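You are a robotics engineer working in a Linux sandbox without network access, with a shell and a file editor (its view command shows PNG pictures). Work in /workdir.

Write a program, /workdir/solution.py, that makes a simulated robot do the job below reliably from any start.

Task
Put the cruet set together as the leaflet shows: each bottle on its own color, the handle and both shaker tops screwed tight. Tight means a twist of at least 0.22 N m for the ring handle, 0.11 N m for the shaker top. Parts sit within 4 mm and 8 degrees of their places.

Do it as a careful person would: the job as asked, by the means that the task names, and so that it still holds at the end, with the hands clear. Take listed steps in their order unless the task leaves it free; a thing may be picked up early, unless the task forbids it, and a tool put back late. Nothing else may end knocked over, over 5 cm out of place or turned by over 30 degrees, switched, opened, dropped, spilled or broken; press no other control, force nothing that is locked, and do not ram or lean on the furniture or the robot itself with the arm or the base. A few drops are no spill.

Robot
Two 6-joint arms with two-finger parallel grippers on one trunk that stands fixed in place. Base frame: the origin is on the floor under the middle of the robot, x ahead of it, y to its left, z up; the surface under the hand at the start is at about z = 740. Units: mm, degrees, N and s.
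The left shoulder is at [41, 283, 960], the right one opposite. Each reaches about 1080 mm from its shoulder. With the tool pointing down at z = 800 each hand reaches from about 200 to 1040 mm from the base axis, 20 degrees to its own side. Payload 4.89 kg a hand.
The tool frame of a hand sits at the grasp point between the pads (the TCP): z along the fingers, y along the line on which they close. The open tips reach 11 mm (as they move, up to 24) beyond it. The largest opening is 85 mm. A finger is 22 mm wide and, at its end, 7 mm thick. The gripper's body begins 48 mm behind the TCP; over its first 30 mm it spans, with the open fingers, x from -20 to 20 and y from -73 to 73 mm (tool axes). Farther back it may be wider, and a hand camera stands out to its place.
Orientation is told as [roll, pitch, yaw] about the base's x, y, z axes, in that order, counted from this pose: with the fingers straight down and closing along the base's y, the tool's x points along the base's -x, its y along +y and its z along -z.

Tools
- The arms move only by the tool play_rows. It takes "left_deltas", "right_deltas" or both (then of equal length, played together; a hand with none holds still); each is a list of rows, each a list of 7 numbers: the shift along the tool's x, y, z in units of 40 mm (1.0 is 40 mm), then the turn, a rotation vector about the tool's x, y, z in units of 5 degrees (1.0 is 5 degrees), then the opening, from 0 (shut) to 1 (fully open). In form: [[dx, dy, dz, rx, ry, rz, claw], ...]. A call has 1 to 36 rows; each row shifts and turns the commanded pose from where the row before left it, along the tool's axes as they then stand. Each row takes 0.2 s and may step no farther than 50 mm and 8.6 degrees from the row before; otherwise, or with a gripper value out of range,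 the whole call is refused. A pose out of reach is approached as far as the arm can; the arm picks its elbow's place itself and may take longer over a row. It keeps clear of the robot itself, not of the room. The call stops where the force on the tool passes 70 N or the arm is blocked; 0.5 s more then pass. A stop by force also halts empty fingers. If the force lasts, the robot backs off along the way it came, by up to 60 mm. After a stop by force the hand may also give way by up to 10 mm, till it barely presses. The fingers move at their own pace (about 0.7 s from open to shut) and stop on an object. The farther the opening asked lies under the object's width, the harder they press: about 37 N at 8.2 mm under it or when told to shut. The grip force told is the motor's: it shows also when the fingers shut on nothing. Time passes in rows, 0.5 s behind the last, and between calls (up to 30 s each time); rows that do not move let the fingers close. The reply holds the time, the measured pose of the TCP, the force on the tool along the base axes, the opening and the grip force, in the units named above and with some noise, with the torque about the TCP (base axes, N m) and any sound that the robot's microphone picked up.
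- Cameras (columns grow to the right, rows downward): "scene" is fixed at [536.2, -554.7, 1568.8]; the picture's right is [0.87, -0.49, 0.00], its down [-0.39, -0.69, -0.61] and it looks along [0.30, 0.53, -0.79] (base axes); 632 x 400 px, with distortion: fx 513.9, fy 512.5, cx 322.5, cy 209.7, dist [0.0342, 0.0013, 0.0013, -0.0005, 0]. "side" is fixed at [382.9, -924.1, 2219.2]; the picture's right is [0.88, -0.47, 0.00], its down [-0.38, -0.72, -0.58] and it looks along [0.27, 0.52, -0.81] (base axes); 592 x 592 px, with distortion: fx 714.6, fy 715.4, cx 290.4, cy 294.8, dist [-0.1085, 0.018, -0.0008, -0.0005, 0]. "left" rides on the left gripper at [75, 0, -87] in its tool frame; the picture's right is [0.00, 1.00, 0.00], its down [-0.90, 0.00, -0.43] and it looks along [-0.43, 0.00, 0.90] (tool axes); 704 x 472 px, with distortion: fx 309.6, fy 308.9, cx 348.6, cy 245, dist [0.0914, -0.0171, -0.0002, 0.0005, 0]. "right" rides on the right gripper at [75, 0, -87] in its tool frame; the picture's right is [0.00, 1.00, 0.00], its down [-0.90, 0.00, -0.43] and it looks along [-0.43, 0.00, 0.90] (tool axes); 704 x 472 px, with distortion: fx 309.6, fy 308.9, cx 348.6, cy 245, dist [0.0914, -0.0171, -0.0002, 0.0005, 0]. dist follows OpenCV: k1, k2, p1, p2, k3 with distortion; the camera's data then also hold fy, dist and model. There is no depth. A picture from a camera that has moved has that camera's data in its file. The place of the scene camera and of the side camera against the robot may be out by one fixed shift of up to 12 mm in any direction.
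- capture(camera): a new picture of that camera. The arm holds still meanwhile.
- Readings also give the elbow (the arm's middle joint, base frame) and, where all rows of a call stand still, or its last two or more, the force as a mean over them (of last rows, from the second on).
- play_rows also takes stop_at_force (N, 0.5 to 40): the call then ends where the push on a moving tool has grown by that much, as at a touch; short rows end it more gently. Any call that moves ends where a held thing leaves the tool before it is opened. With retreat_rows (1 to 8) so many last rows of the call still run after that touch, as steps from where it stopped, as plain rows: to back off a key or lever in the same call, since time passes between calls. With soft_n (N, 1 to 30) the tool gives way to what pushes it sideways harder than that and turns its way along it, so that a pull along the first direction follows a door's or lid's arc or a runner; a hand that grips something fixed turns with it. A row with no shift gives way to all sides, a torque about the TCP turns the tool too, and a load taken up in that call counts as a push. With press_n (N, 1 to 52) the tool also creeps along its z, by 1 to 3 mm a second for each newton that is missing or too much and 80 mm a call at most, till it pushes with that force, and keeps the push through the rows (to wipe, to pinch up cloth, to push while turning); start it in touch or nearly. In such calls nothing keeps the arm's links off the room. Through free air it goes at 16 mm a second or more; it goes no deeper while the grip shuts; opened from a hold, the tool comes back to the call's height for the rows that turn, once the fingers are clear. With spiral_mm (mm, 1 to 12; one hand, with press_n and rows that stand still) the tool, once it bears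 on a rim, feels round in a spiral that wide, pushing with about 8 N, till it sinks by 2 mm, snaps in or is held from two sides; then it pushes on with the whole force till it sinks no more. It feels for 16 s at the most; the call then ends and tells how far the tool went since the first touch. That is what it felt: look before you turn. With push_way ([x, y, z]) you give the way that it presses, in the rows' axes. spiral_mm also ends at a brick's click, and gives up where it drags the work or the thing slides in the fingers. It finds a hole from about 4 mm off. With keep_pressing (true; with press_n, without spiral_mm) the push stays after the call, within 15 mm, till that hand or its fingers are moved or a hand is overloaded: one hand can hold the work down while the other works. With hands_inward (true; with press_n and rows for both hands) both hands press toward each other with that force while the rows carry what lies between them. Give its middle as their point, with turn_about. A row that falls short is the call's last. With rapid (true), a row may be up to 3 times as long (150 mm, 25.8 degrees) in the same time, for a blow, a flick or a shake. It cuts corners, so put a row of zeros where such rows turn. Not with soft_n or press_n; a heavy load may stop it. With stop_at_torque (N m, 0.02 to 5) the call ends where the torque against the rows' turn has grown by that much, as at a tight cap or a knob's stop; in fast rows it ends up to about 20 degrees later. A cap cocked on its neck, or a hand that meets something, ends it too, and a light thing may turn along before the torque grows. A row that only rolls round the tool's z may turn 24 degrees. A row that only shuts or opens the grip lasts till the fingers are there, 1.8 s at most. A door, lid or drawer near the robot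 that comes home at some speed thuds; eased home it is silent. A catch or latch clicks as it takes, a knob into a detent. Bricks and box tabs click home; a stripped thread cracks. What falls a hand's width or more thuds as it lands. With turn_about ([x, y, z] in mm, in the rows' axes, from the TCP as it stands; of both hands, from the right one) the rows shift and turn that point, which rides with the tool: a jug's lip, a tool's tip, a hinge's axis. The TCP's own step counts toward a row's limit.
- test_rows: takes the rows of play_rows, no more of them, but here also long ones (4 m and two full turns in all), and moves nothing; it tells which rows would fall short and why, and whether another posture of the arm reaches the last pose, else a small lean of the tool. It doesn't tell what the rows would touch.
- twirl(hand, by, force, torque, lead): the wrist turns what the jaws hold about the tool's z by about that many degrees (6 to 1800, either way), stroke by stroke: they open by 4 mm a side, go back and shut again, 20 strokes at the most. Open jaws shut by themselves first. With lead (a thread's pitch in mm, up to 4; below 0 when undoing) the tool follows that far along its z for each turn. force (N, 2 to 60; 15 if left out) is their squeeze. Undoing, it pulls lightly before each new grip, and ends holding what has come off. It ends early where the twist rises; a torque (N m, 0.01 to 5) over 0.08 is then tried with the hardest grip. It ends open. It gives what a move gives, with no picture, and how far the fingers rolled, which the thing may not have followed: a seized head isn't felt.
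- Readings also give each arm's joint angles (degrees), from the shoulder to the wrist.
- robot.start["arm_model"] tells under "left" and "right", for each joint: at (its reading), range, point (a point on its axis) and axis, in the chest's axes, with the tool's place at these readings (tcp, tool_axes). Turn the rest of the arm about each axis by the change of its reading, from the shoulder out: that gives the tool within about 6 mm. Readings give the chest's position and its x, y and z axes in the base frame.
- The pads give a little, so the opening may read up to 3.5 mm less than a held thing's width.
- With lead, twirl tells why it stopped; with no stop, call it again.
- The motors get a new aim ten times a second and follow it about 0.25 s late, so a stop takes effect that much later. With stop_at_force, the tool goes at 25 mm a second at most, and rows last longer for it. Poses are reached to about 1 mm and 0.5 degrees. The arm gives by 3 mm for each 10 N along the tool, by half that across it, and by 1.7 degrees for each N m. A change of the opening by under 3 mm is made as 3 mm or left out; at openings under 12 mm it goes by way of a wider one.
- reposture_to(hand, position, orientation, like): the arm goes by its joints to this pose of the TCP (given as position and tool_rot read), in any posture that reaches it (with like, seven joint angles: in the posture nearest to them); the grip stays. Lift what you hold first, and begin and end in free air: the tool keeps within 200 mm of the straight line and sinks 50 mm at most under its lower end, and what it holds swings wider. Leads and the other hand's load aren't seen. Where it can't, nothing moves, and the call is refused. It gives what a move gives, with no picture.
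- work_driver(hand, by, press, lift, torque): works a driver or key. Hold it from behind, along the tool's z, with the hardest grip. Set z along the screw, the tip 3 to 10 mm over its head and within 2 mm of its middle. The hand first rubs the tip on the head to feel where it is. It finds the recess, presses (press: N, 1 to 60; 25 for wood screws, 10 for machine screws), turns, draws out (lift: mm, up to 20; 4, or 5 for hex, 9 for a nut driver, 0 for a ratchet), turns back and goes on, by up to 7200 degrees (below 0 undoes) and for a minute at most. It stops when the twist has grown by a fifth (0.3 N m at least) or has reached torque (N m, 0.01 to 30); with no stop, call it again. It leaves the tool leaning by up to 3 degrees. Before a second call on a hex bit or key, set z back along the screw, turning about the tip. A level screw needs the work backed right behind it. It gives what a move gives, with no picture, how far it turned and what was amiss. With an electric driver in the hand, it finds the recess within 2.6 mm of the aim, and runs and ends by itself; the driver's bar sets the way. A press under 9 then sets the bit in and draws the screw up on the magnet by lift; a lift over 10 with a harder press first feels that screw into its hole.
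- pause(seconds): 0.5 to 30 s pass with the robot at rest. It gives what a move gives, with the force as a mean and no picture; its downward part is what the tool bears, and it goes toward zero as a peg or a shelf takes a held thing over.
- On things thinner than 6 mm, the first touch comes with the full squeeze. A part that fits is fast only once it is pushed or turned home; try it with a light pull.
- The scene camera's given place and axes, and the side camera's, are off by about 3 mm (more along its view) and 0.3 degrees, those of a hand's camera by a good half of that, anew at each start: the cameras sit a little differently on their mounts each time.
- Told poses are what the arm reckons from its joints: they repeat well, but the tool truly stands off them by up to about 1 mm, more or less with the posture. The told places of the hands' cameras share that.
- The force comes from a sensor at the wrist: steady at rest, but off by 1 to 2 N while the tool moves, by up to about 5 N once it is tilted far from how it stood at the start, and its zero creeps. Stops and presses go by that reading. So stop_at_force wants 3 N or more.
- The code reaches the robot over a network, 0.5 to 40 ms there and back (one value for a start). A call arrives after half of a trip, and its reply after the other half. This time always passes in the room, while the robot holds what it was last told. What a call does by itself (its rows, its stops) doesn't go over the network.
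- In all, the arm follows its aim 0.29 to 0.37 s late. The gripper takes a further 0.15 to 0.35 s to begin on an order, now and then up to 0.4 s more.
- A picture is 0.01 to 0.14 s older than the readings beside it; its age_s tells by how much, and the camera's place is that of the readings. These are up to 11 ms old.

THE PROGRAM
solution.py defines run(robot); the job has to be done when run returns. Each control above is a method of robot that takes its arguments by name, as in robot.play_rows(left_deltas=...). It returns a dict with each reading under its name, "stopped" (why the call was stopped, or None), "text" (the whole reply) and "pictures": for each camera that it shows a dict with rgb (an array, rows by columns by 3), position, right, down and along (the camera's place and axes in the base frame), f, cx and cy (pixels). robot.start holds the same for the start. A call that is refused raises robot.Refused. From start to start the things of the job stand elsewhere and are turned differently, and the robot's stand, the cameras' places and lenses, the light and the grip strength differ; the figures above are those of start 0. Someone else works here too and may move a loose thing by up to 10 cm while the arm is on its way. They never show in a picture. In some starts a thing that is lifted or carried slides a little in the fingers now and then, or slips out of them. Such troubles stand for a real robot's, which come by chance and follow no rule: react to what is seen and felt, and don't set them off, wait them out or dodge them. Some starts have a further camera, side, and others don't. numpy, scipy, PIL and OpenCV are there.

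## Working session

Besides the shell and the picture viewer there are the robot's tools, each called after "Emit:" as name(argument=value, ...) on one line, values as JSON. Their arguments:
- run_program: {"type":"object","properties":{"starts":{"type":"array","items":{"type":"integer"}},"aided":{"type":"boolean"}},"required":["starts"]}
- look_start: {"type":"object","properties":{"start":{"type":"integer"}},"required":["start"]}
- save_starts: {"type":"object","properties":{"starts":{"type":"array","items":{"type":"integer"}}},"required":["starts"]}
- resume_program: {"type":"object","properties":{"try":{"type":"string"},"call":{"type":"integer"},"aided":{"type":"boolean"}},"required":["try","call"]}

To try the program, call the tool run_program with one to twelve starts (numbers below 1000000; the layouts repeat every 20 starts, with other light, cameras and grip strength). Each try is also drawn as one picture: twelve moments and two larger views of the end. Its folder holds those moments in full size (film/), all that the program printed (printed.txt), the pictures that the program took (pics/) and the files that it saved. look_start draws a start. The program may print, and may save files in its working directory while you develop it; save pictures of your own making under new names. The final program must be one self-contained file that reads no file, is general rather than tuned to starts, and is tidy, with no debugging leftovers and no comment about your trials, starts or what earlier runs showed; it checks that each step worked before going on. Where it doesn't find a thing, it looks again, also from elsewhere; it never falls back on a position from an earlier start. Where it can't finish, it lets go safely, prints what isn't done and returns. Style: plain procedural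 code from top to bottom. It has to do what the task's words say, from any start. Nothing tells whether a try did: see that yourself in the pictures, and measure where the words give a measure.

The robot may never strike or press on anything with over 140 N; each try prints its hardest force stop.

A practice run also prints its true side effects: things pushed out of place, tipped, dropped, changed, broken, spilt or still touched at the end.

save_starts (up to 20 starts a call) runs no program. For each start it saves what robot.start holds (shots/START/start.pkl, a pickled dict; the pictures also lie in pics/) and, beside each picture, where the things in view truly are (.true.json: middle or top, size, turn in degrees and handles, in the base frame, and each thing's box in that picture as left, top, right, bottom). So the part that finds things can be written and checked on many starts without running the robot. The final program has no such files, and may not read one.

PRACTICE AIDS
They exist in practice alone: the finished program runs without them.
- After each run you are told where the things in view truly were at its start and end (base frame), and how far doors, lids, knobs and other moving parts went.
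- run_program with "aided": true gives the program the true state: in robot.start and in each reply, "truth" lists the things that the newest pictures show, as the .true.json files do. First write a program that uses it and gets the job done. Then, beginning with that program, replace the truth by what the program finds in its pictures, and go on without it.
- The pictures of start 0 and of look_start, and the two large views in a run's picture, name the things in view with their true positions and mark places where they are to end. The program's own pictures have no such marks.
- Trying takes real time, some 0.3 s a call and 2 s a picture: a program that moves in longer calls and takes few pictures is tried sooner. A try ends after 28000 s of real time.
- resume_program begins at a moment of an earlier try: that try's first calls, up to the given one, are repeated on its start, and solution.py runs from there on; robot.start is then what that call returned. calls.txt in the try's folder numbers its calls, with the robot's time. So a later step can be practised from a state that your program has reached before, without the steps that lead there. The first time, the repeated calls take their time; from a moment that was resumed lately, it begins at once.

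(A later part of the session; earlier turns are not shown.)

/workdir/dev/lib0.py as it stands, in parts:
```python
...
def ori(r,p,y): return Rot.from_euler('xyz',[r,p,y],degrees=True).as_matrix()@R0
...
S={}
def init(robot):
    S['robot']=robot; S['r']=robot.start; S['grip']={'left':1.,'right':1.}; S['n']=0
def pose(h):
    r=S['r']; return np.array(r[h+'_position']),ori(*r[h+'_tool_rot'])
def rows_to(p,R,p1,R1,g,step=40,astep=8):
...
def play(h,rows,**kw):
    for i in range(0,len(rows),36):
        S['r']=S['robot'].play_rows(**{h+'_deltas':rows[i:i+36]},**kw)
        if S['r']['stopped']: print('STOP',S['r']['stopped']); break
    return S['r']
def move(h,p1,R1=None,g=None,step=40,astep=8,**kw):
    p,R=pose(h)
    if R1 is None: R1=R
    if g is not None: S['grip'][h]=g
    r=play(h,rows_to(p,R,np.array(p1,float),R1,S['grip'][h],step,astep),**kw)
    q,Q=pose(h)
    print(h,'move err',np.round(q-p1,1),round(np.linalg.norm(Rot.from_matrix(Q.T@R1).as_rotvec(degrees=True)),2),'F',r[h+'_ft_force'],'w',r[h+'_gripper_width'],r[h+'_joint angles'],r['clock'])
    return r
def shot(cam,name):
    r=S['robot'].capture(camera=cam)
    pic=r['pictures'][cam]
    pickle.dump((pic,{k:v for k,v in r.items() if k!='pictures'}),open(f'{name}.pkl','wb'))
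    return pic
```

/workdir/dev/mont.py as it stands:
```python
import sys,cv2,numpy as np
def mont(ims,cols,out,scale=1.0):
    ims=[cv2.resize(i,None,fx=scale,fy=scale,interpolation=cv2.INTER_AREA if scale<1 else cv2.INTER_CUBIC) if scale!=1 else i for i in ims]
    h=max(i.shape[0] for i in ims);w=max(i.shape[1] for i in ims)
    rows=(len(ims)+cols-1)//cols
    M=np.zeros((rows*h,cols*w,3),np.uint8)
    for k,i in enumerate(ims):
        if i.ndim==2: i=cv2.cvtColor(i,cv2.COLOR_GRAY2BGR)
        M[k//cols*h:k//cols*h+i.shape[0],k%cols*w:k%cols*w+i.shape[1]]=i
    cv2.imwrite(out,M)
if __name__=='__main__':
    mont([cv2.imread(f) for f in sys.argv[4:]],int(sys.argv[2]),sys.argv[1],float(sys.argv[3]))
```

View /workdir/dev/m1.png

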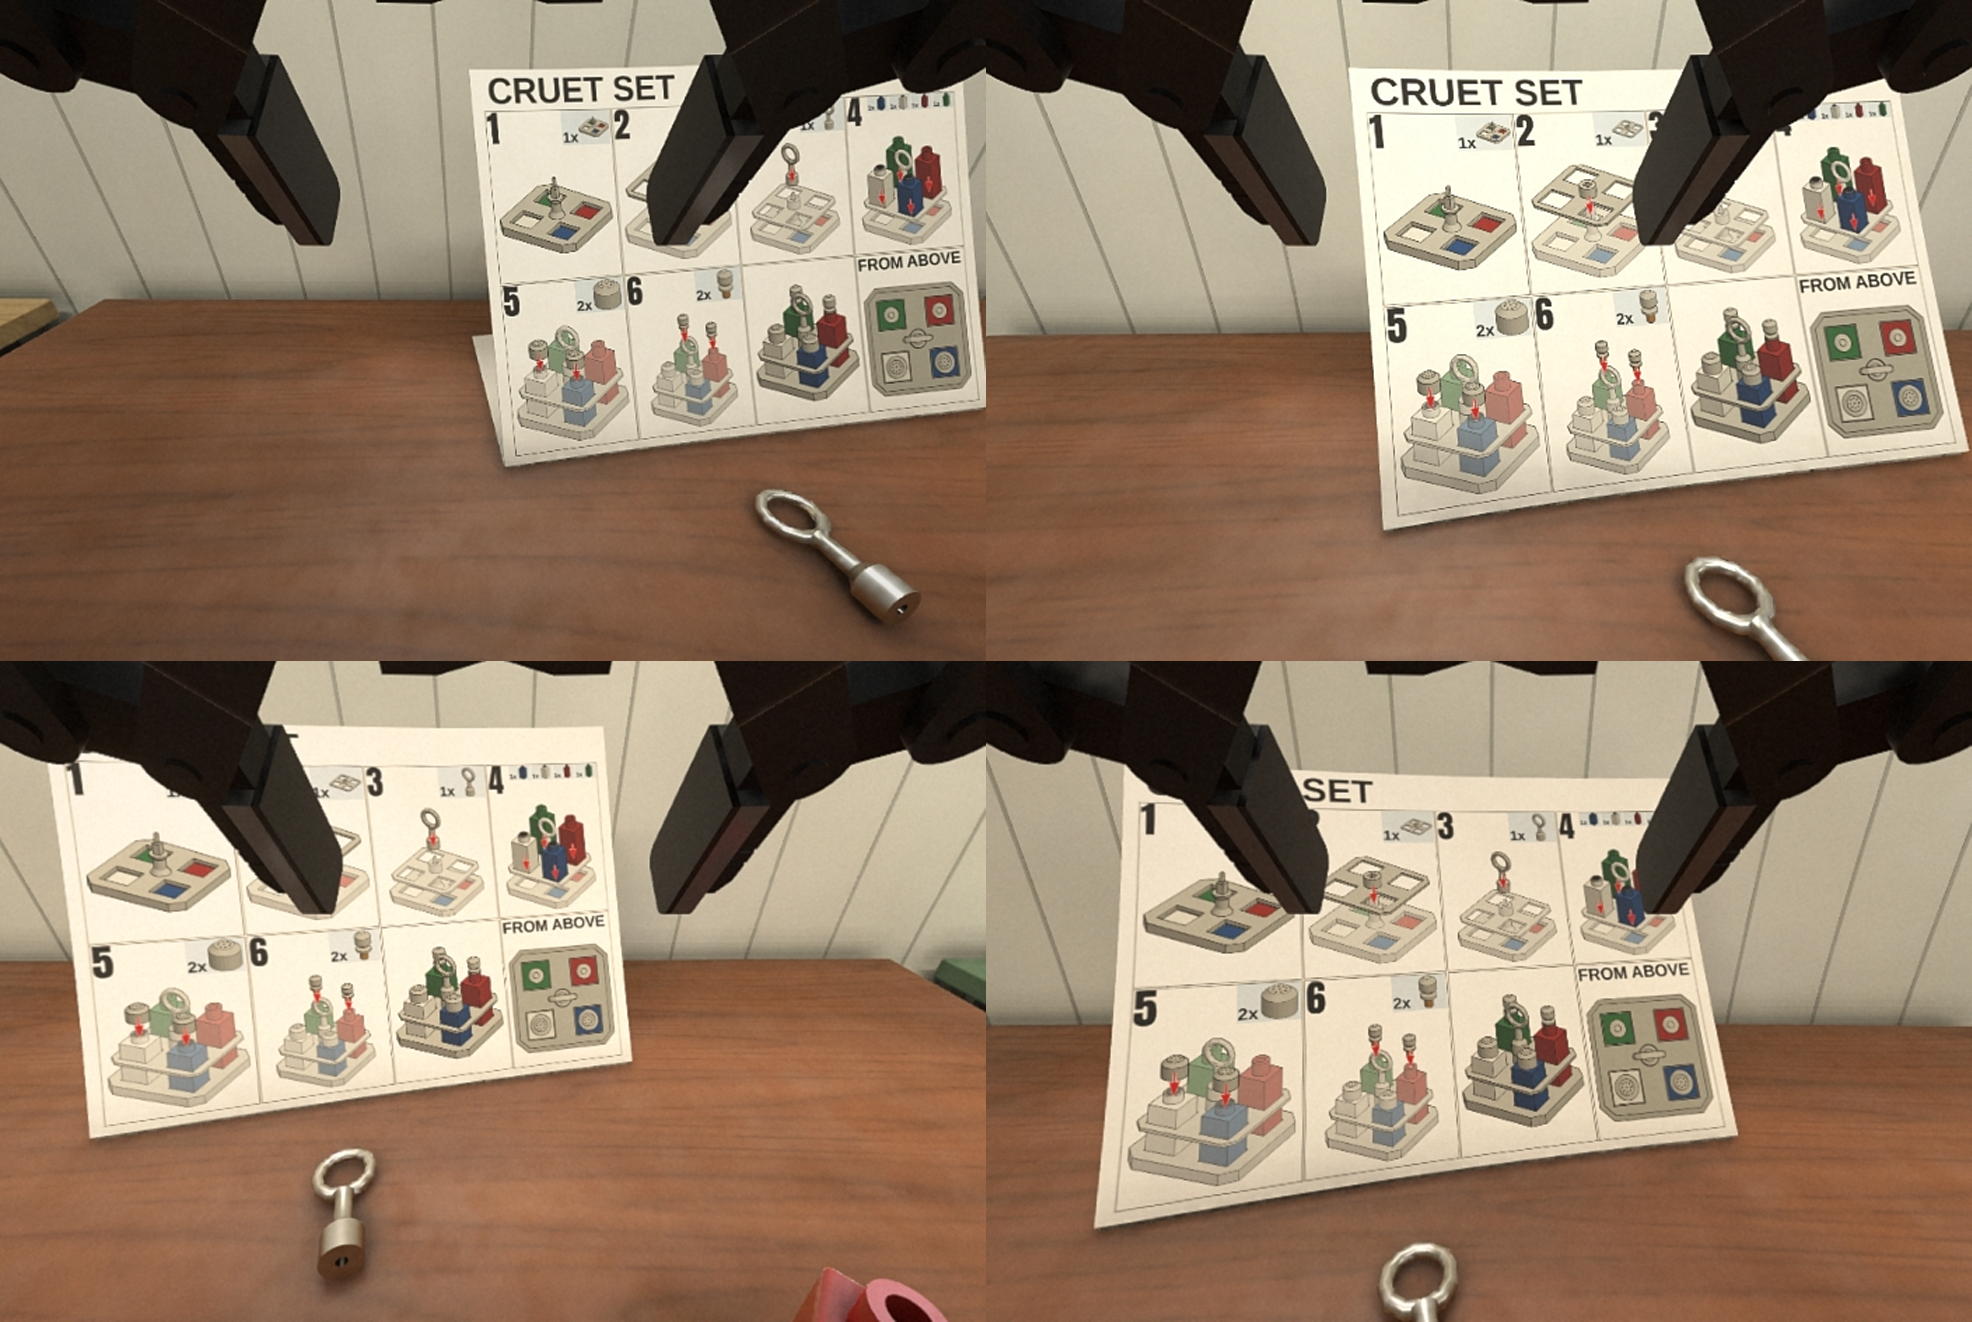

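View /workdir/dev/m2.png

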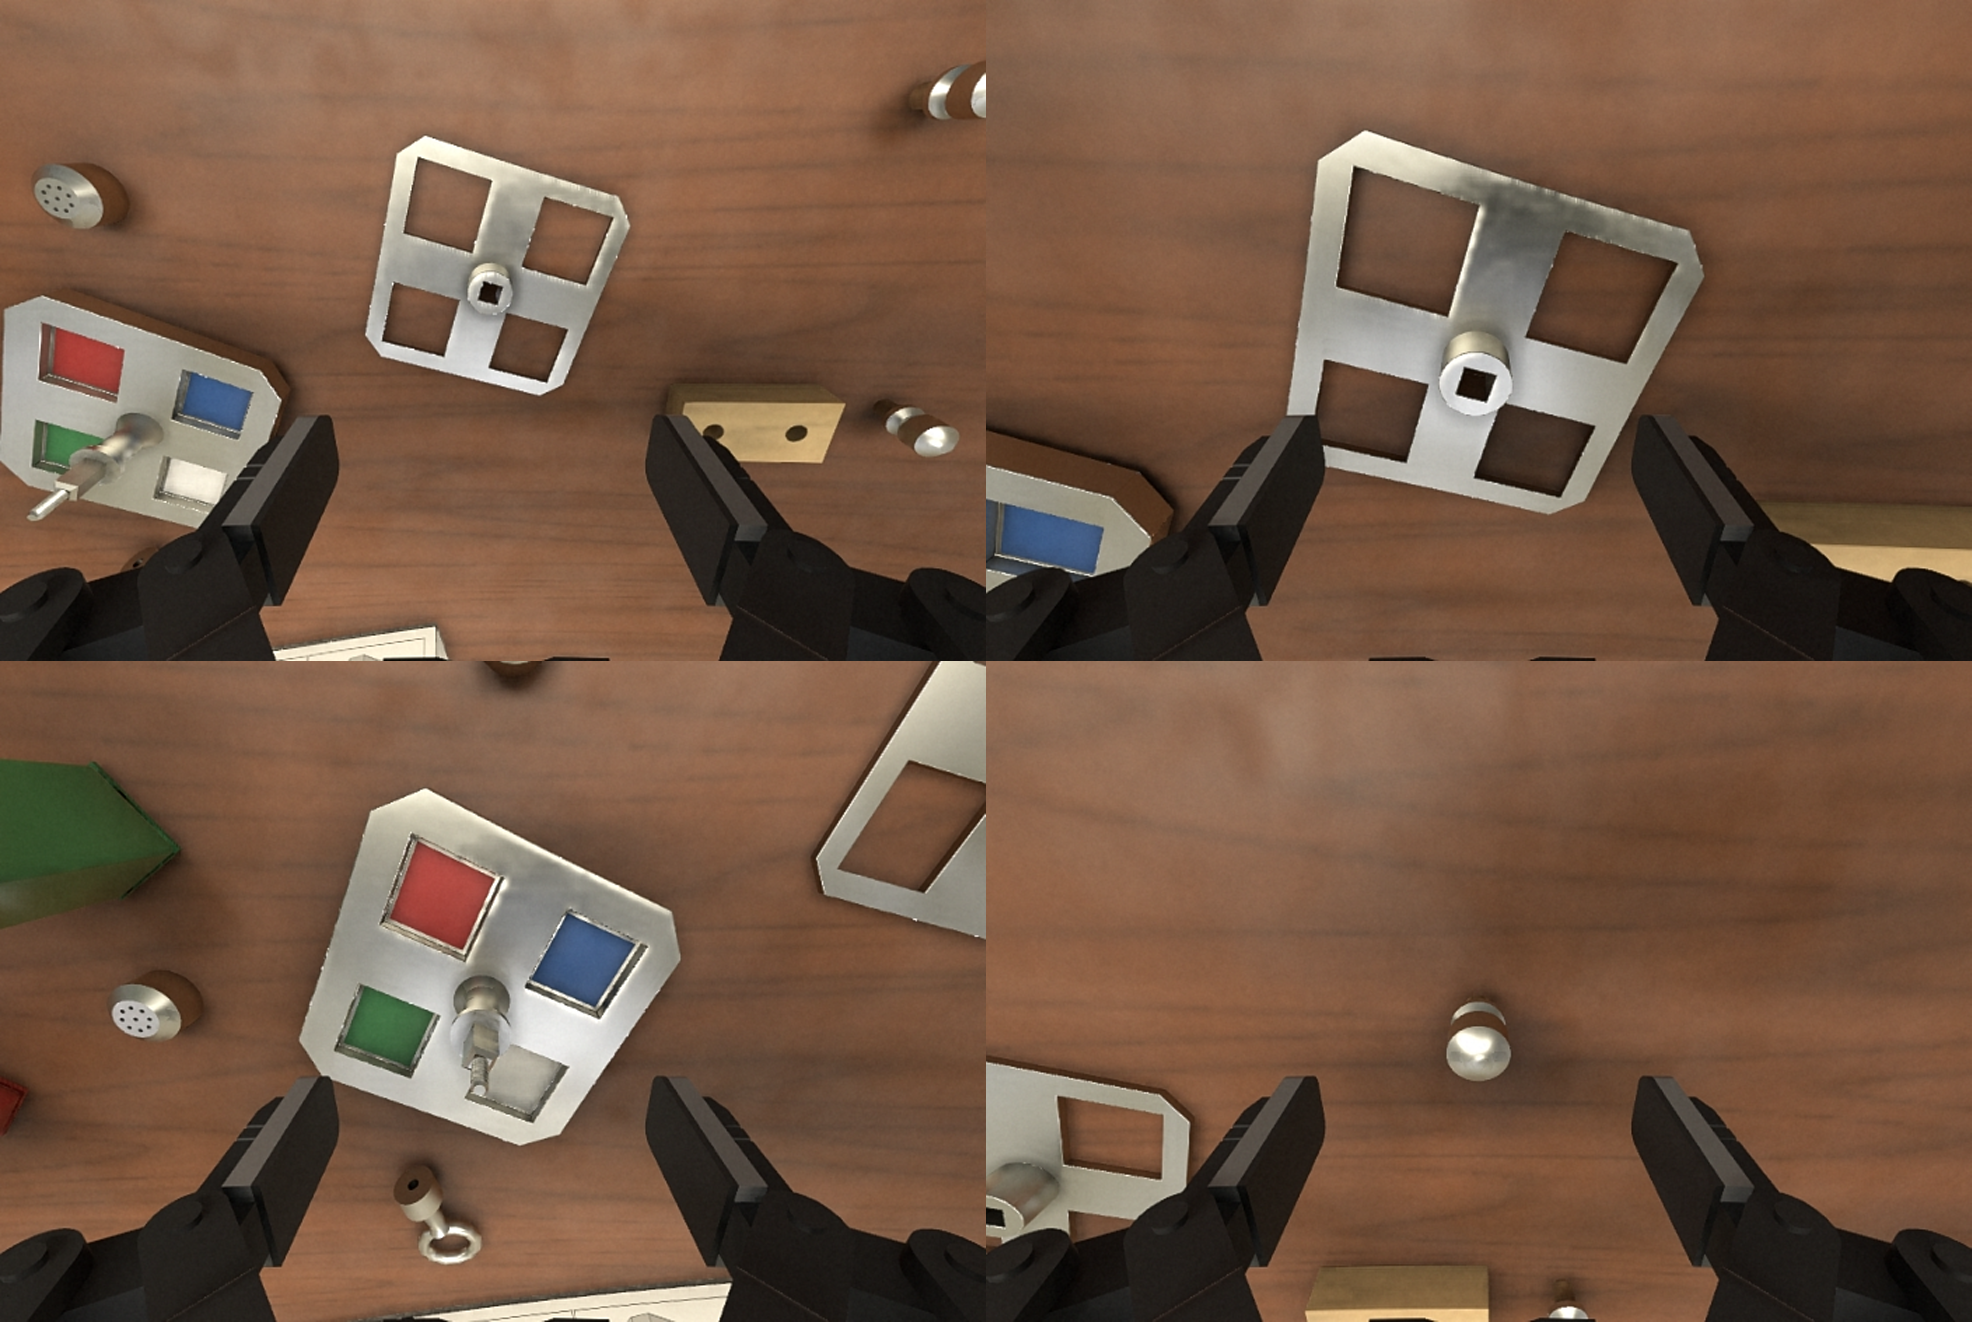

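```bash
cd /workdir; python - <<'E'
import pickle,numpy as np
for s in range(0,20,3):
    st=pickle.load(open(f'shots/{s}/start.pkl','rb'))
    for h in ['left','right']:
        m=st['arm_model'][h]; P=np.array(m['point']); A=np.array(m['axis'])
        n=A[1]; pr=lambda v:v-n*(v@n)
        p=st['pictures'][h]
        print(s,h,P[0],np.round([np.linalg.norm(pr(P[3]-P[1])),np.linalg.norm(pr(P[4]-P[3])),(P[6]-P[0])@n,(P[6]-P[5])@A[5],(np.array(m['tcp'])-P[5])@np.array(m['tool_axes'][2])],1),p['f'],p['fy'],p['cx'],p['cy'],p['dist'])
E
cat > dev/explore2.py <<'E'
def run(robot):
    init(robot)
    move('right',[450,-450,1000],ori(0,0,0))
    # stopper side
    move('left',[560,439,900],ori(0,-60,0))
    move('left',[720,439,825],ori(0,-58,0)); shot('left','stop_side')
    move('left',[720,439,900],ori(0,-58,0))
    move('left',[720,239,900],ori(0,-58,0))
    move('left',[780,239,825],ori(0,-58,0)); shot('left','frame_side')
    move('left',[720,239,900],ori(0,-58,0))
    move('left',[720,38,900],ori(0,-58,-20))
    move('left',[745,38,822],ori(0,-58,-20)); shot('left','top_side')
    move('left',[745,38,900],ori(0,-58,-20))
    move('left',[865,26,870],ori(0,-50,-25)); shot('left','base_side')
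    move('left',[865,26,870],ori(0,-20,-25)); shot('left','base_top')
    move('left',[865,26,930],ori(0,-20,-25))
    move('left',[600,400,1000],ori(0,0,0))
    move('right',[560,-225,950],ori(0,-50,0))
    move('right',[700,-225,860],ori(0,-50,0)); shot('right','salt_side')
    move('right',[700,-225,860],ori(0,0,0)); shot('right','salt_top')
    move('right',[700,-225,950],ori(0,0,0))
    move('right',[930,-230,950],ori(0,-40,0))
    move('right',[935,-230,880],ori(0,-45,0)); shot('right','vin_side')
    move('right',[930,-230,950],ori(0,-40,0))
    move('right',[1000,-20,900],ori(0,-40,25))
    move('right',[1010,-10,830],ori(0,-40,25)); shot('right','ring')
    move('right',[930,-100,950],ori(0,-40,0))
    # gripper pictures
    move('right',[600,-150,1000],ori(0,0,90))
    move('left',[600,60,1080],ori(0,-64,-90)); shot('left','g85')
    for g in (40,29,7):
        move('right',[600,-150,1000],ori(0,0,90),g=g/85); play('right',[[0,0,0,0,0,0,g/85]]*4); shot('left','g%d'%g)
    move('right',[600,-150,1000],ori(0,0,0),g=29/85); shot('left','gside')
E
cat dev/lib0.py dev/explore2.py > solution.py
```

```text
0 left [ 60. 420.   0.] [ 425.   392.  -134.    99.9  242.1] 309.6 308.9 348.6 245.0 [ 0.0914 -0.0171 -0.0002  0.0005  0.    ]
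0 right [  60. -420.    0.] [425.  392.  133.8 -99.9 242. ] 309.6 308.9 348.6 245.0 [ 0.0914 -0.0171 -0.0002  0.0005  0.    ]
3 left [ 60. 420.   0.] [ 425.   392.  -134.   100.1  242.1] 309.6 308.9 348.6 245.0 [ 0.0914 -0.0171 -0.0002  0.0005  0.    ]
3 right [  60. -420.    0.] [425.  391.9 134.  -99.9 242. ] 309.6 308.9 348.6 245.0 [ 0.0914 -0.0171 -0.0002  0.0005  0.    ]
6 left [ 60. 420.   0.] [ 425.   392.1 -134.   100.   242.1] 309.6 308.9 348.6 245.0 [ 0.0914 -0.0171 -0.0002  0.0005  0.    ]
6 right [  60. -420.    0.] [ 425.  392.  134. -100.  242.] 309.6 308.9 348.6 245.0 [ 0.0914 -0.0171 -0.0002  0.0005  0.    ]
9 left [ 60. 420.   0.] [ 425.  392. -134.  100.  242.] 309.6 308.9 348.6 245.0 [ 0.0914 -0.0171 -0.0002  0.0005  0.    ]
9 right [  60. -420.    0.] [ 425.   392.1  134.  -100.   242.1] 309.6 308.9 348.6 245.0 [ 0.0914 -0.0171 -0.0002  0.0005  0.    ]
12 left [ 60. 420.   0.] [ 425.   392.  -134.1  100.   242.1] 309.6 308.9 348.6 245.0 [ 0.0914 -0.0171 -0.0002  0.0005  0.    ]
12 right [  60. -420.    0.] [425.  391.9 134.  -99.9 242. ] 309.6 308.9 348.6 245.0 [ 0.0914 -0.0171 -0.0002  0.0005  0.    ]
15 left [ 60. 420.   0.] [ 425.   392.  -134.   100.   242.1] 309.6 308.9 348.6 245.0 [ 0.0914 -0.0171 -0.0002  0.0005  0.    ]
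15 right [  60. -420.    0.] [ 425.   391.9  134.1 -100.1  242.1] 309.6 308.9 348.6 245.0 [ 0.0914 -0.0171 -0.0002  0.0005  0.    ]
18 left [ 60. 420.   0.] [ 425.   391.9 -134.   100.   242.1] 309.6 308.9 348.6 245.0 [ 0.0914 -0.0171 -0.0002  0.0005  0.    ]
18 right [  60. -420.    0.] [425.  392.  134.  -99.9 242.1] 309.6 308.9 348.6 245.0 [ 0.0914 -0.0171 -0.0002  0.0005  0.    ]
```

Emit:
run_program(starts=[0], aided=true)

```text
start 0: the program ran to its end; ended at 57 s after 47 calls; force stops 0; side effects: none; picture: runs/003_start0/film.png
truly, at the start (base frame, mm): cruet stand base middle [868.0, 26.0, 782.0], turned 155.0 degrees; bottle frame middle [779.0, 239.0, 750.0], turned -106.0 degrees; oil cruet middle [801.0, -121.0, 790.0], turned -145.0 degrees; cruet stopper middle [863.0, 486.0, 760.0], turned 53.0 degrees; vinegar cruet middle [927.0, -230.0, 790.0], turned 51.0 degrees; cruet stopper middle [693.0, 439.0, 760.0], turned 51.0 degrees; salt shaker middle [689.0, -225.0, 779.0], turned 149.0 degrees; pepper shaker middle [803.0, -344.0, 779.0], turned 147.0 degrees; ring handle middle [1026.0, -2.0, 749.0], turned 107.0 degrees; shaker top middle [874.0, -124.0, 751.0], turned 136.0 degrees; shaker top middle [733.0, 38.0, 751.0], turned 60.0 degrees
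truly, at the end (base frame, mm): cruet stand base middle [868.0, 26.0, 782.0], turned 155.0 degrees; bottle frame middle [779.0, 239.0, 750.0], turned -106.0 degrees; oil cruet middle [801.0, -121.0, 790.0], turned -145.0 degrees; cruet stopper middle [863.0, 486.0, 760.0], turned 53.0 degrees; vinegar cruet middle [927.0, -230.0, 790.0], turned 51.0 degrees; cruet stopper middle [693.0, 439.0, 760.0], turned 51.0 degrees; salt shaker middle [689.0, -225.0, 779.0], turned 149.0 degrees; pepper shaker middle [803.0, -344.0, 779.0], turned 147.0 degrees; ring handle middle [1026.0, -2.0, 749.0], turned 107.0 degrees; shaker top middle [874.0, -124.0, 751.0], turned 136.0 degrees; shaker top middle [733.0, 38.0, 751.0], turned 60.0 degrees
 -0.4] 0.6 F [0.5, -0.8, -0.9] w 85.2 [20.1, 42.0, 0.0, 105.7, 205.3, 90.5, 0.0] 12.9
left move err [ 0.4 -0.1  0.4] 0.39 F [0.6, -1.2, -0.7] w 85.2 [18.9, 52.9, 0.0, 100.6, 211.6, 88.6, -0.5] 14.1
left move err [-0.1  0.1 -0.7] 0.3 F [0.6, -0.9, -1.3] w 85.2 [19.2, 43.8, 0.0, 102.1, 203.8, 89.6, -0.4] 15.2
left move err [-0.2 -0.6  0.9] 0.28 F [0.9, -0.6, -0.7] w 85.2 [15.5, 53.5, 0.0, 78.4, 181.3, 82.7, -6.0] 16.6
left move err [-0.2  0.4 -0.7] 0.15 F [0.5, 0.0, -0.3] w 85.2 [16.7, 54.1, 0.0, 57.9, 131.9, 87.2, -7.9] 18.1
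left move err [ 0.9 -0.1  0.3] 0.15 F [0.6, 0.2, -1.0] w 85.2 [16.7, 51.0, 0.0, 54.3, 125.3, 87.2, -7.8] 19.2
left move err [-1.  -0.5 -0.5] 0.22 F [-0.2, 0.2, -0.1] w 85.2 [-12.3, 7.7, 0.0, 103.2, 110.7, 89.8, -12.3] 22.2
right move err [0.2 0.1 0.6] 0.32 F [0.2, 0.7, 1.8] w 85.2 [10.6, 12.5, 0.0, 138.7, 200.5, 98.2, 6.9] 24.3
right move err [-0.2  0.5  0.2] 0.31 F [0.3, 0.9, 2.3] w 85.2 [7.6, 37.1, 0.0, 119.6, 206.7, 96.0, 5.1] 25.9
right move err [ 0.1  0.  -0.1] 0.5 F [0.1, 0.2, 0.0] w 85.2 [5.2, 32.5, 0.0, 91.0, 123.6, 89.6, 4.9] 28.0
right move err [-0.1 -0.1  0.7] 0.24 F [0.2, 0.0, 0.1] w 85.2 [5.4, 26.9, 0.0, 85.0, 111.8, 90.0, 5.6] 29.3
right move err [0.1 0.7 0.4] 0.13 F [0.0, 0.1, 2.0] w 85.2 [4.5, 45.8, 0.0, 72.3, 157.9, 93.0, 3.4] 31.3
right move err [0.  0.  0.3] 0.41 F [0.5, 0.8, 1.9] w 85.2 [4.5, 52.2, 0.0, 75.7, 173.3, 93.2, 3.2] 32.4
right move err [ 0.7  0.2 -0.1] 0.27 F [0.0, 0.5, 1.0] w 85.2 [4.5, 45.9, 0.0, 72.1, 157.8, 93.1, 3.4] 33.6
right move err [-1.2  1.1 -0.2] 0.41 F [-0.9, 0.0, 1.2] w 85.2 [13.8, 68.9, 0.0, 34.6, 142.7, 82.4, -8.7] 35.6
right move err [ 0.1 -0.7  0.4] 0.21 F [0.0, 0.3, 1.4] w 85.2 [14.3, 76.7, 0.0, 29.0, 145.3, 83.3, -8.2] 36.6
right move err [ 0.1 -0.1 -0.4] 0.27 F [0.5, 0.5, 1.4] w 85.2 [14.3, 51.5, 0.0, 61.4, 152.2, 99.3, 10.8] 38.3
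right move err [-0.3 -0.7  0.6] 0.22 F [0.7, -0.1, 0.3] w 85.2 [13.6, 15.9, 0.0, 92.8, 108.8, 89.9, -76.6] 41.5
left move err [0.2 0.4 0.7] 0.16 F [2.2, 2.9, -0.3] w 85.2 [0.9, 13.5, 0.0, 105.6, 121.1, 26.0, -87.8] 45.0
right move err [ 0.7  0.  -0.6] 0.17 F [0.4, -0.2, 0.2] w 40.5 [13.7, 16.2, 0.0, 92.6, 108.7, 89.9, -76.4] 46.5
right move err [-0.4  0.8  0.7] 0.17 F [0.0, -0.2, 0.2] w 28.4 [13.8, 16.1, 0.0, 92.6, 108.6, 89.9, -76.3] 49.5
right move err [ 0.1 -0.9 -0.7] 0.54 F [-0.4, -0.2, 0.5] w 7.1 [13.8, 16.0, 0.0, 93.0, 109.3, 90.3, -75.8] 52.5
right move err [-0.6  0.4  0.9] 0.17 F [0.1, -0.2, 0.0] w 29.2 [13.8, 16.0, 0.0, 92.6, 108.6, 90.0, 13.7] 57.0
```

```bash
cd /workdir; cat > dev/viz.py <<'E'
import numpy as np,cv2,pickle,sys
from mont import mont
def proj(pic,P):
    P=np.asarray(P,float); d=P-pic['position']
    z=d@pic['along']; x=d@pic['right']/z; y=d@pic['down']/z
    k1,k2,p1,p2,k3=pic['dist']; r2=x*x+y*y; s=1+k1*r2+k2*r2*r2+k3*r2**3
    return np.stack([pic['cx']+pic['f']*(x*s+2*p1*x*y+p2*(r2+2*x*x)),pic['cy']+pic['fy']*(y*s+p1*(r2+2*y*y)+2*p2*x*y)],-1)
def plane(pic,o,u,v,ur,vr,sc=6,grid=10,gamma=1):
    U,V=np.meshgrid(np.arange(ur[0],ur[1],1/sc),np.arange(vr[1],vr[0],-1/sc))
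    P=np.array(o,float)+U[...,None]*np.array(u)+V[...,None]*np.array(v)
    q=proj(pic,P).astype(np.float32)
    im=cv2.remap(pic['rgb'][...,::-1].copy(),q[...,0],q[...,1],cv2.INTER_CUBIC)
    if gamma!=1: im=(255*(im/255.)**gamma).astype(np.uint8)
    ov=im.copy()
    if grid:
        for a in range(int(np.ceil(ur[0]/grid))*grid,int(ur[1]),grid):
            x=int(round((a-ur[0])*sc)); cv2.line(ov,(x,0),(x,im.shape[0]),(0,255,255),1); cv2.putText(im,str(a),(x+1,10),0,.35,(0,255,0));cv2.putText(ov,str(a),(x+1,10),0,.35,(0,255,0))
        for a in range(int(np.ceil(vr[0]/grid))*grid,int(vr[1]),grid):
            y=int(round((vr[1]-a)*sc)); cv2.line(ov,(0,y),(im.shape[1],y),(0,255,255),1); cv2.putText(im,str(a),(0,y-1),0,.35,(0,255,0));cv2.putText(ov,str(a),(0,y-1),0,.35,(0,255,0))
    return cv2.addWeighted(im,.7,ov,.3,0)
def side(pic,o,ur,vr,**k):
    d=np.array(o,float)-pic['position']; d[2]=0; d/=np.linalg.norm(d)
    return plane(pic,o,[d[1],-d[0],0],[0,0,1],ur,vr,**k)
def ld(f): return pickle.load(open(f,'rb'))[0]
def hcat(ims,out):
    h=max(i.shape[0] for i in ims)
    cv2.imwrite(out,np.hstack([np.pad(i,((0,h-i.shape[0]),(0,4),(0,0))) for i in ims]))
E
cd dev; python - <<'E'
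from viz import *
D='../runs/003_start0/'
ims=[side(ld(D+'stop_side.pkl'),[693,439,740],(-18,18),(-10,50),sc=10,grid=5),
side(ld(D+'top_side.pkl'),[733,38,740],(-22,22),(-10,35),sc=10,grid=5),
side(ld(D+'frame_side.pkl'),[779,239,740],(-22,22),(-10,35),sc=10,grid=5),
side(ld(D+'base_side.pkl'),[868,26,740],(-22,22),(0,90),sc=10,grid=5)]
hcat(ims,'m1.png')
for n in ['stop_side','top_side','frame_side','base_side','salt_side','vin_side']: print(n,ld(D+n+'.pkl')['position'])
ims=[side(ld(D+'salt_side.pkl'),[689,-225,740],(-32,32),(-15,110),sc=6,grid=5),
side(ld(D+'vin_side.pkl'),[927,-230,740],(-32,32),(-15,110),sc=6,grid=5),
plane(ld(D+'ring.pkl'),[1026,-2,749],[np.cos(np.radians(107)),np.sin(np.radians(107)),0],[np.cos(np.radians(17)),np.sin(np.radians(17)),-.12],(-32,32),(-55,55),sc=6,grid=5),
plane(ld(D+'salt_top.pkl'),[689,-225,818],[1,0,0],[0,1,0],(-32,32),(-32,32),sc=6,grid=5)]
hcat(ims,'m2.png')
E
```

```text
stop_side [607.  439.4 807.2]
top_side [638.1  77.5 804.4]
frame_side [666.4 239.6 806.5]
base_side [760.   74.1 869.9]
salt_side [ 584.7 -224.3  857.3]
vin_side [ 820.  -230.2  887.1]
```

View /workdir/dev/m1.png

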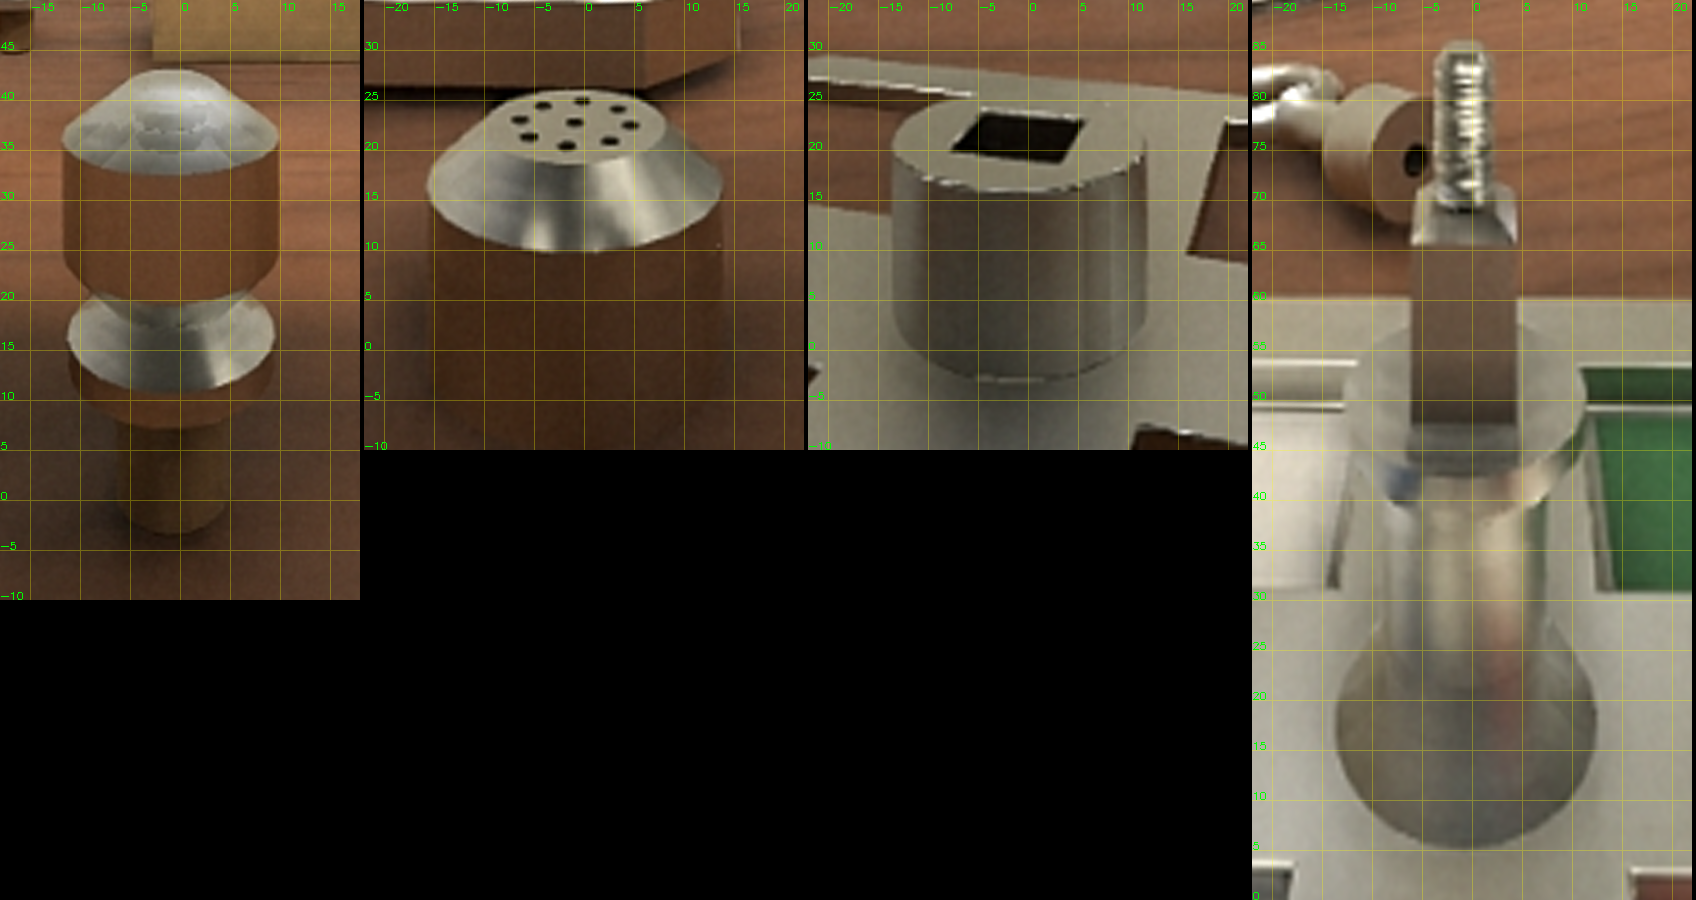

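View /workdir/dev/m2.png

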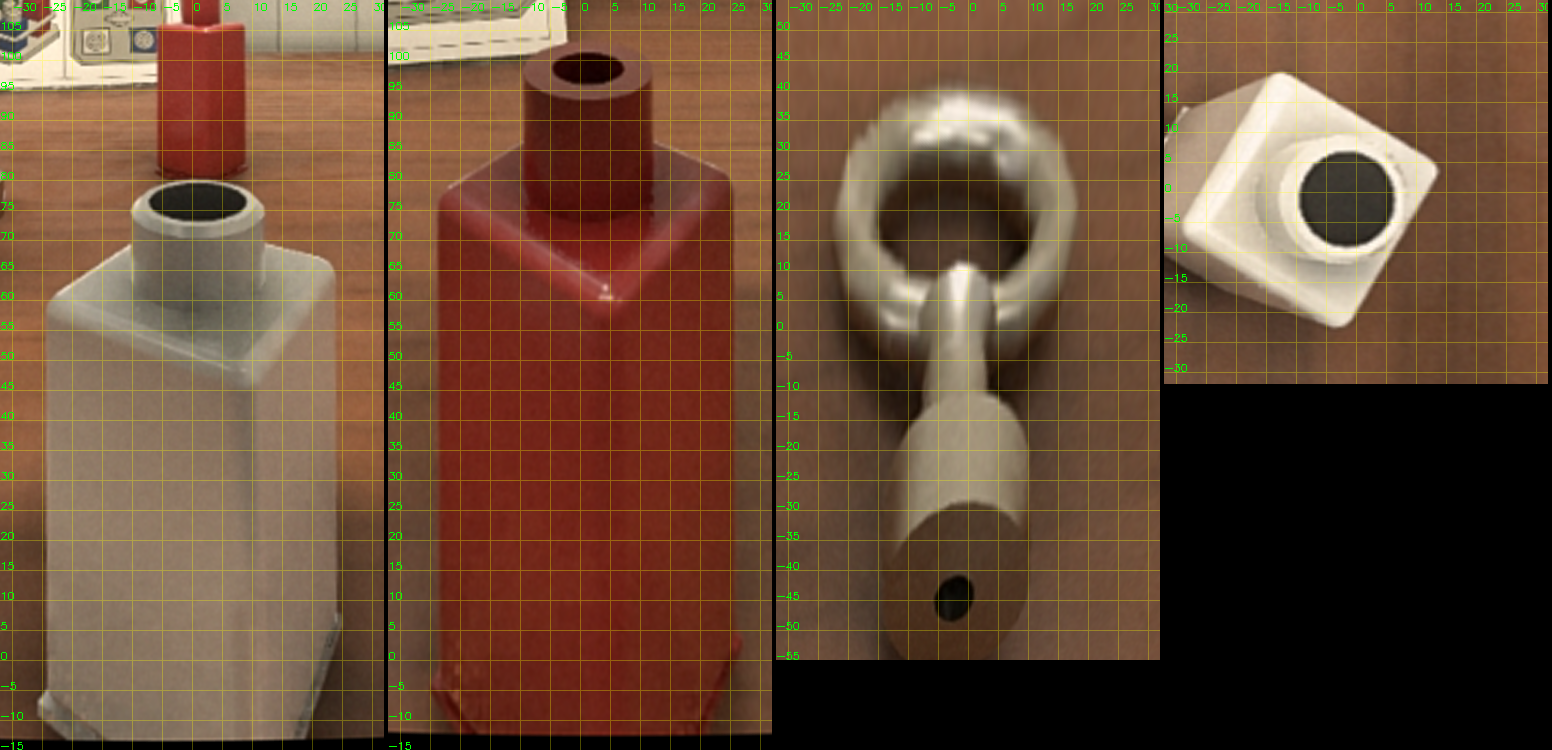

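```bash
cd /workdir/dev; python - <<'E'
from viz import *
D='../runs/003_start0/'
ims=[plane(ld(D+n+'.pkl'),[600,-150+10,1000],[1,0,0],[0,0,1],(-85,85),(-35,150),sc=2.7,grid=10,gamma=.5) for n in ['g85','g40','g7']]
ims.append(plane(ld(D+'gside.pkl'),[600,-150,1000],[1,0,0],[0,0,1],(-125,70),(-35,150),sc=2.7,grid=10,gamma=.5))
hcat(ims,'m1.png')
print(ld(D+'g85.pkl')['position'])
E
```

```text
[ 599.9  171.7 1051.4]
```

View /workdir/dev/m1.png

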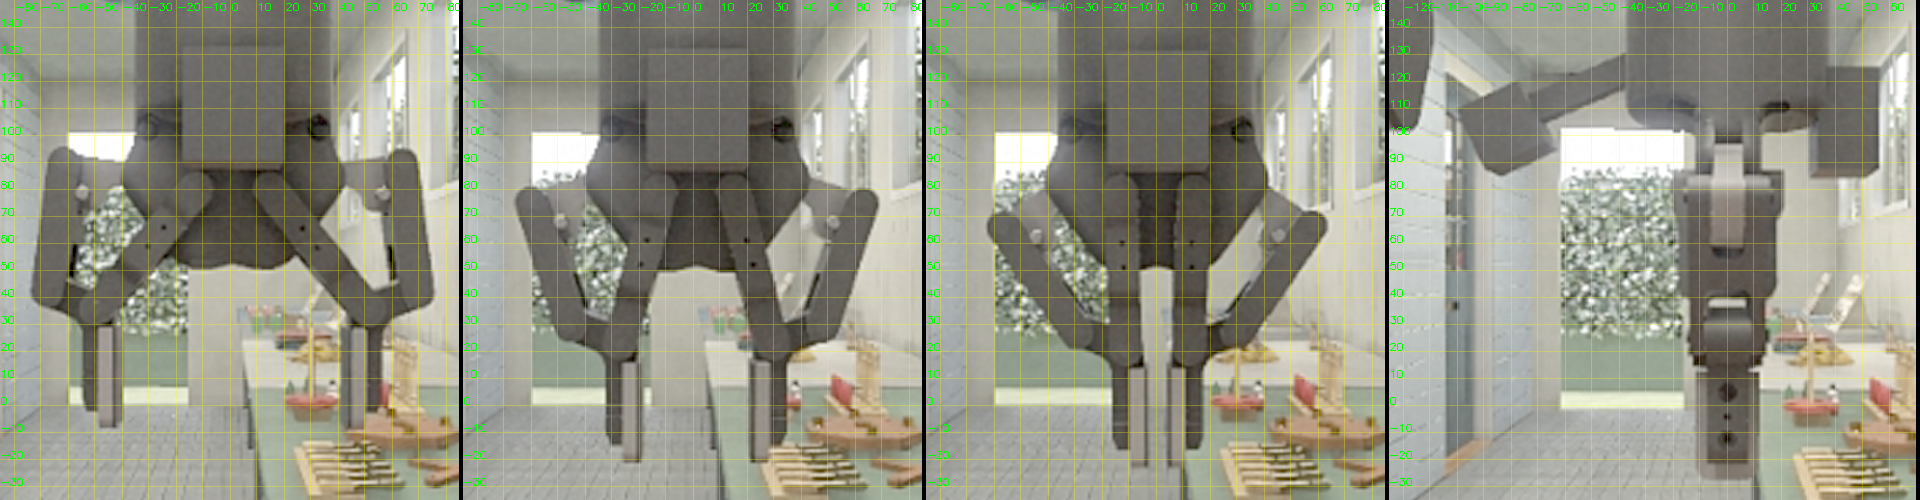

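```bash
cd /workdir; cat > dev/explore3.py <<'E'
def tr(name):
    r=S['robot'].capture(camera='side')
    for t in r['truth']:
        if name in t['name']: print(t)
def run(robot):
    init(robot)
    print(robot.start['truth'][:2])
    move('right',[450,-450,1000],ori(0,0,0))
    move('left',[700,200,950],ori(0,0,0))
    for k in range(5):
        r=play('left',[[0,0,0,0,0,0,1]]); print('zero',r['left_position'],r['left_tool_rot'],r['clock'])
    for k in range(8):
        r=play('left',[[0.01,0,0,0,0,0,1]]); print('0.4',r['left_position'],r['left_tool_rot'],r['clock'])
    for k in range(8):
        r=play('left',[[0.5*(-1)**k,0,0,0,0,0,1]]); print('20',r['left_position'],r['left_tool_rot'],r['clock'])
    for k in range(6):
        r=play('left',[[0.5*(-1)**k,0,0,0,0,0,1]]+[[0,0,0,0,0,0,1]]*3); print('20 still',r['left_position'],r['left_tool_rot'],r['clock'])
    for k in range(3):
        r=robot.pause(seconds=.5); print('pause',r['left_position'],r['left_tool_rot'],r['clock'])
    R=ori(0,0,-25)
    move('left',[868,26,880],R,g=.45)
    move('left',[868,26,816],R)
    r=play('left',[[0,0,0,0,0,0,0]]); S['grip']['left']=0; print(r['text'][:400])
    move('left',[868,26,876],R,step=15)
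    r=robot.pause(seconds=1); print(r['text'][:400])
    shot('left','held_base')
    move('left',[868,26,940],R,step=15)
    move('left',[600,20,940],ori(0,0,0),step=25)
    r=move('left',[600,20,805],ori(0,0,0),step=25,stop_at_force=12); print(r['text'][:500])
    r=play('left',[[0,0,0,0,0,0,.5]]); S['grip']['left']=.5
    move('left',[600,20,900],ori(0,0,0),step=25)
    tr('base')
    shot('left','base0')
    move('left',[640,20,860],ori(0,25,0),step=25); shot('left','base1')
    print(robot.test_rows(left_deltas=[[-15,0,0,0,0,0,1]]))
E
cat dev/lib0.py dev/explore3.py > solution.py
```

```text
(no output)
```

Emit:
run_program(starts=[0], aided=true)

```text
start 0: the program ran to its end; ended at 56 s after 48 calls; force stops 0; side effects: none; picture: runs/004_start0/film.png
truly, at the start (base frame, mm): cruet stand base middle [868.0, 26.0, 782.0], turned 155.0 degrees; bottle frame middle [779.0, 239.0, 750.0], turned -106.0 degrees; oil cruet middle [801.0, -121.0, 790.0], turned -145.0 degrees; cruet stopper middle [863.0, 486.0, 760.0], turned 53.0 degrees; vinegar cruet middle [927.0, -230.0, 790.0], turned 51.0 degrees; cruet stopper middle [693.0, 439.0, 760.0], turned 51.0 degrees; salt shaker middle [689.0, -225.0, 779.0], turned 149.0 degrees; pepper shaker middle [803.0, -344.0, 779.0], turned 147.0 degrees; ring handle middle [1026.0, -2.0, 749.0], turned 107.0 degrees; shaker top middle [874.0, -124.0, 751.0], turned 136.0 degrees; shaker top middle [733.0, 38.0, 751.0], turned 60.0 degrees
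truly, at the end (base frame, mm): cruet stand base middle [601.0, 20.0, 782.0], turned 180.0 degrees; bottle frame middle [779.0, 239.0, 750.0], turned -106.0 degrees; oil cruet middle [801.0, -121.0, 790.0], turned -145.0 degrees; cruet stopper middle [863.0, 486.0, 760.0], turned 53.0 degrees; vinegar cruet middle [927.0, -230.0, 790.0], turned 51.0 degrees; cruet stopper middle [693.0, 439.0, 760.0], turned 51.0 degrees; salt shaker middle [689.0, -225.0, 779.0], turned 149.0 degrees; pepper shaker middle [803.0, -344.0, 779.0], turned 147.0 degrees; ring handle middle [1026.0, -2.0, 749.0], turned 107.0 degrees; shaker top middle [874.0, -124.0, 751.0], turned 136.0 degrees; shaker top middle [733.0, 38.0, 751.0], turned 60.0 degrees
ight_tool_rot: [-0.1, 0.0, 0.0]
right_ft_force: [-0.1, 0.1, -0.6]
right_torque: [0.0, -0.03, 0.0]
right_gripper_width: 85.2
right_finger_force: 0.1
right_joint angle
left move err [ 0.5  0.2 -0.6] 0.14 F [0.0, 0.5, 0.1] w 42.8 [24.9, 30.2, 0.0, 88.1, 118.2, 89.9, 24.9] 54.5
{'name': 'cruet stand base', 'centre': [601.0, 20.0, 782.0], 'size': [140.0, 140.0, 84.0], 'yaw': 180.0, 'tilt': 0, 'foot_top_z': [740.0, 824.0]}
left move err [-0.3  0.1  0.4] 0.15 F [-1.0, 1.1, 1.5] w 42.8 [20.7, 47.9, 0.0, 60.7, 85.1, 81.5, 19.0] 56.0
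{'stopped': None, 'text': 'left hand would fall short: row 1 (row 1: joint 3 at its end (1 is at the shoulder); short by 446.0 mm and 0.0 degrees; no clear posture reaches the last pose from here)', 'left hand would fall short': 'row 1 (row 1: joint 3 at its end (1 is at the shoulder); short by 446.0 mm and 0.0 degrees; no clear posture reaches the last pose from here)', 'truth': [{'name': 'cruet stand base', 'centre': [601.0, 20.0, 782.0], 'size': [140.0, 140.0, 84.0], 'yaw': 180.0, 'tilt': 0, 'foot_top_z': [740.0, 824.0]}, {'name': 'bottle frame', 'centre': [779.0, 239.0, 750.0], 'size': [128.0, 128.0, 21.0], 'yaw': -106.0, 'tilt': 0, 'foot_top_z': [740.0, 761.0]}, {'name': 'oil cruet', 'centre': [801.0, -121.0, 790.0], 'size': [36.0, 36.0, 100.0], 'yaw': -145.0, 'tilt': 0, 'foot_top_z': [740.0, 840.0]}, {'name': 'cruet stopper', 'centre': [863.0, 486.0, 760.0], 'size': [21.0, 21.0, 41.0], 'yaw': 53.0, 'tilt': 0, 'foot_top_z': [740.0, 781.0]}, {'name': 'vinegar cruet', 'centre': [927.0, -230.0, 790.0], 'size': [36.0, 36.0, 100.0], 'yaw': 51.0, 'tilt': 0, 'foot_top_z': [740.0, 840.0]}, {'name': 'cruet stopper', 'centre': [693.0, 439.0, 760.0], 'size': [21.0, 21.0, 41.0], 'yaw': 51.0, 'tilt': 0, 'foot_top_z': [740.0, 781.0]}, {'name': 'salt shaker', 'centre': [689.0, -225.0, 779.0], 'size': [36.0, 36.0, 78.0], 'yaw': 149.0, 'tilt': 0, 'foot_top_z': [740.0, 818.0]}, {'name': 'pepper shaker', 'centre': [803.0, -344.0, 779.0], 'size': [36.0, 36.0, 78.0], 'yaw': 147.0, 'tilt': 0, 'foot_top_z': [740.0, 818.0]}, {'name': 'ring handle', 'centre': [1026.0, -2.0, 749.0], 'size': [44.0, 24.0, 84.0], 'yaw': 107.0, 'tilt': 97, 'foot_top_z': [731.0, 766.0]}, {'name': 'shaker top', 'centre': [874.0, -124.0, 751.0], 'size': [29.0, 29.0, 22.0], 'yaw': 136.0, 'tilt': 0, 'foot_top_z': [740.0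, 762.0]}, {'name': 'shaker top', 'centre': [733.0, 38.0, 751.0], 'size': [29.0, 29.0, 22.0], 'yaw': 60.0, 'tilt': 0, 'foot_top_z': [740.0, 762.0]}], 'pictures': {}}
```

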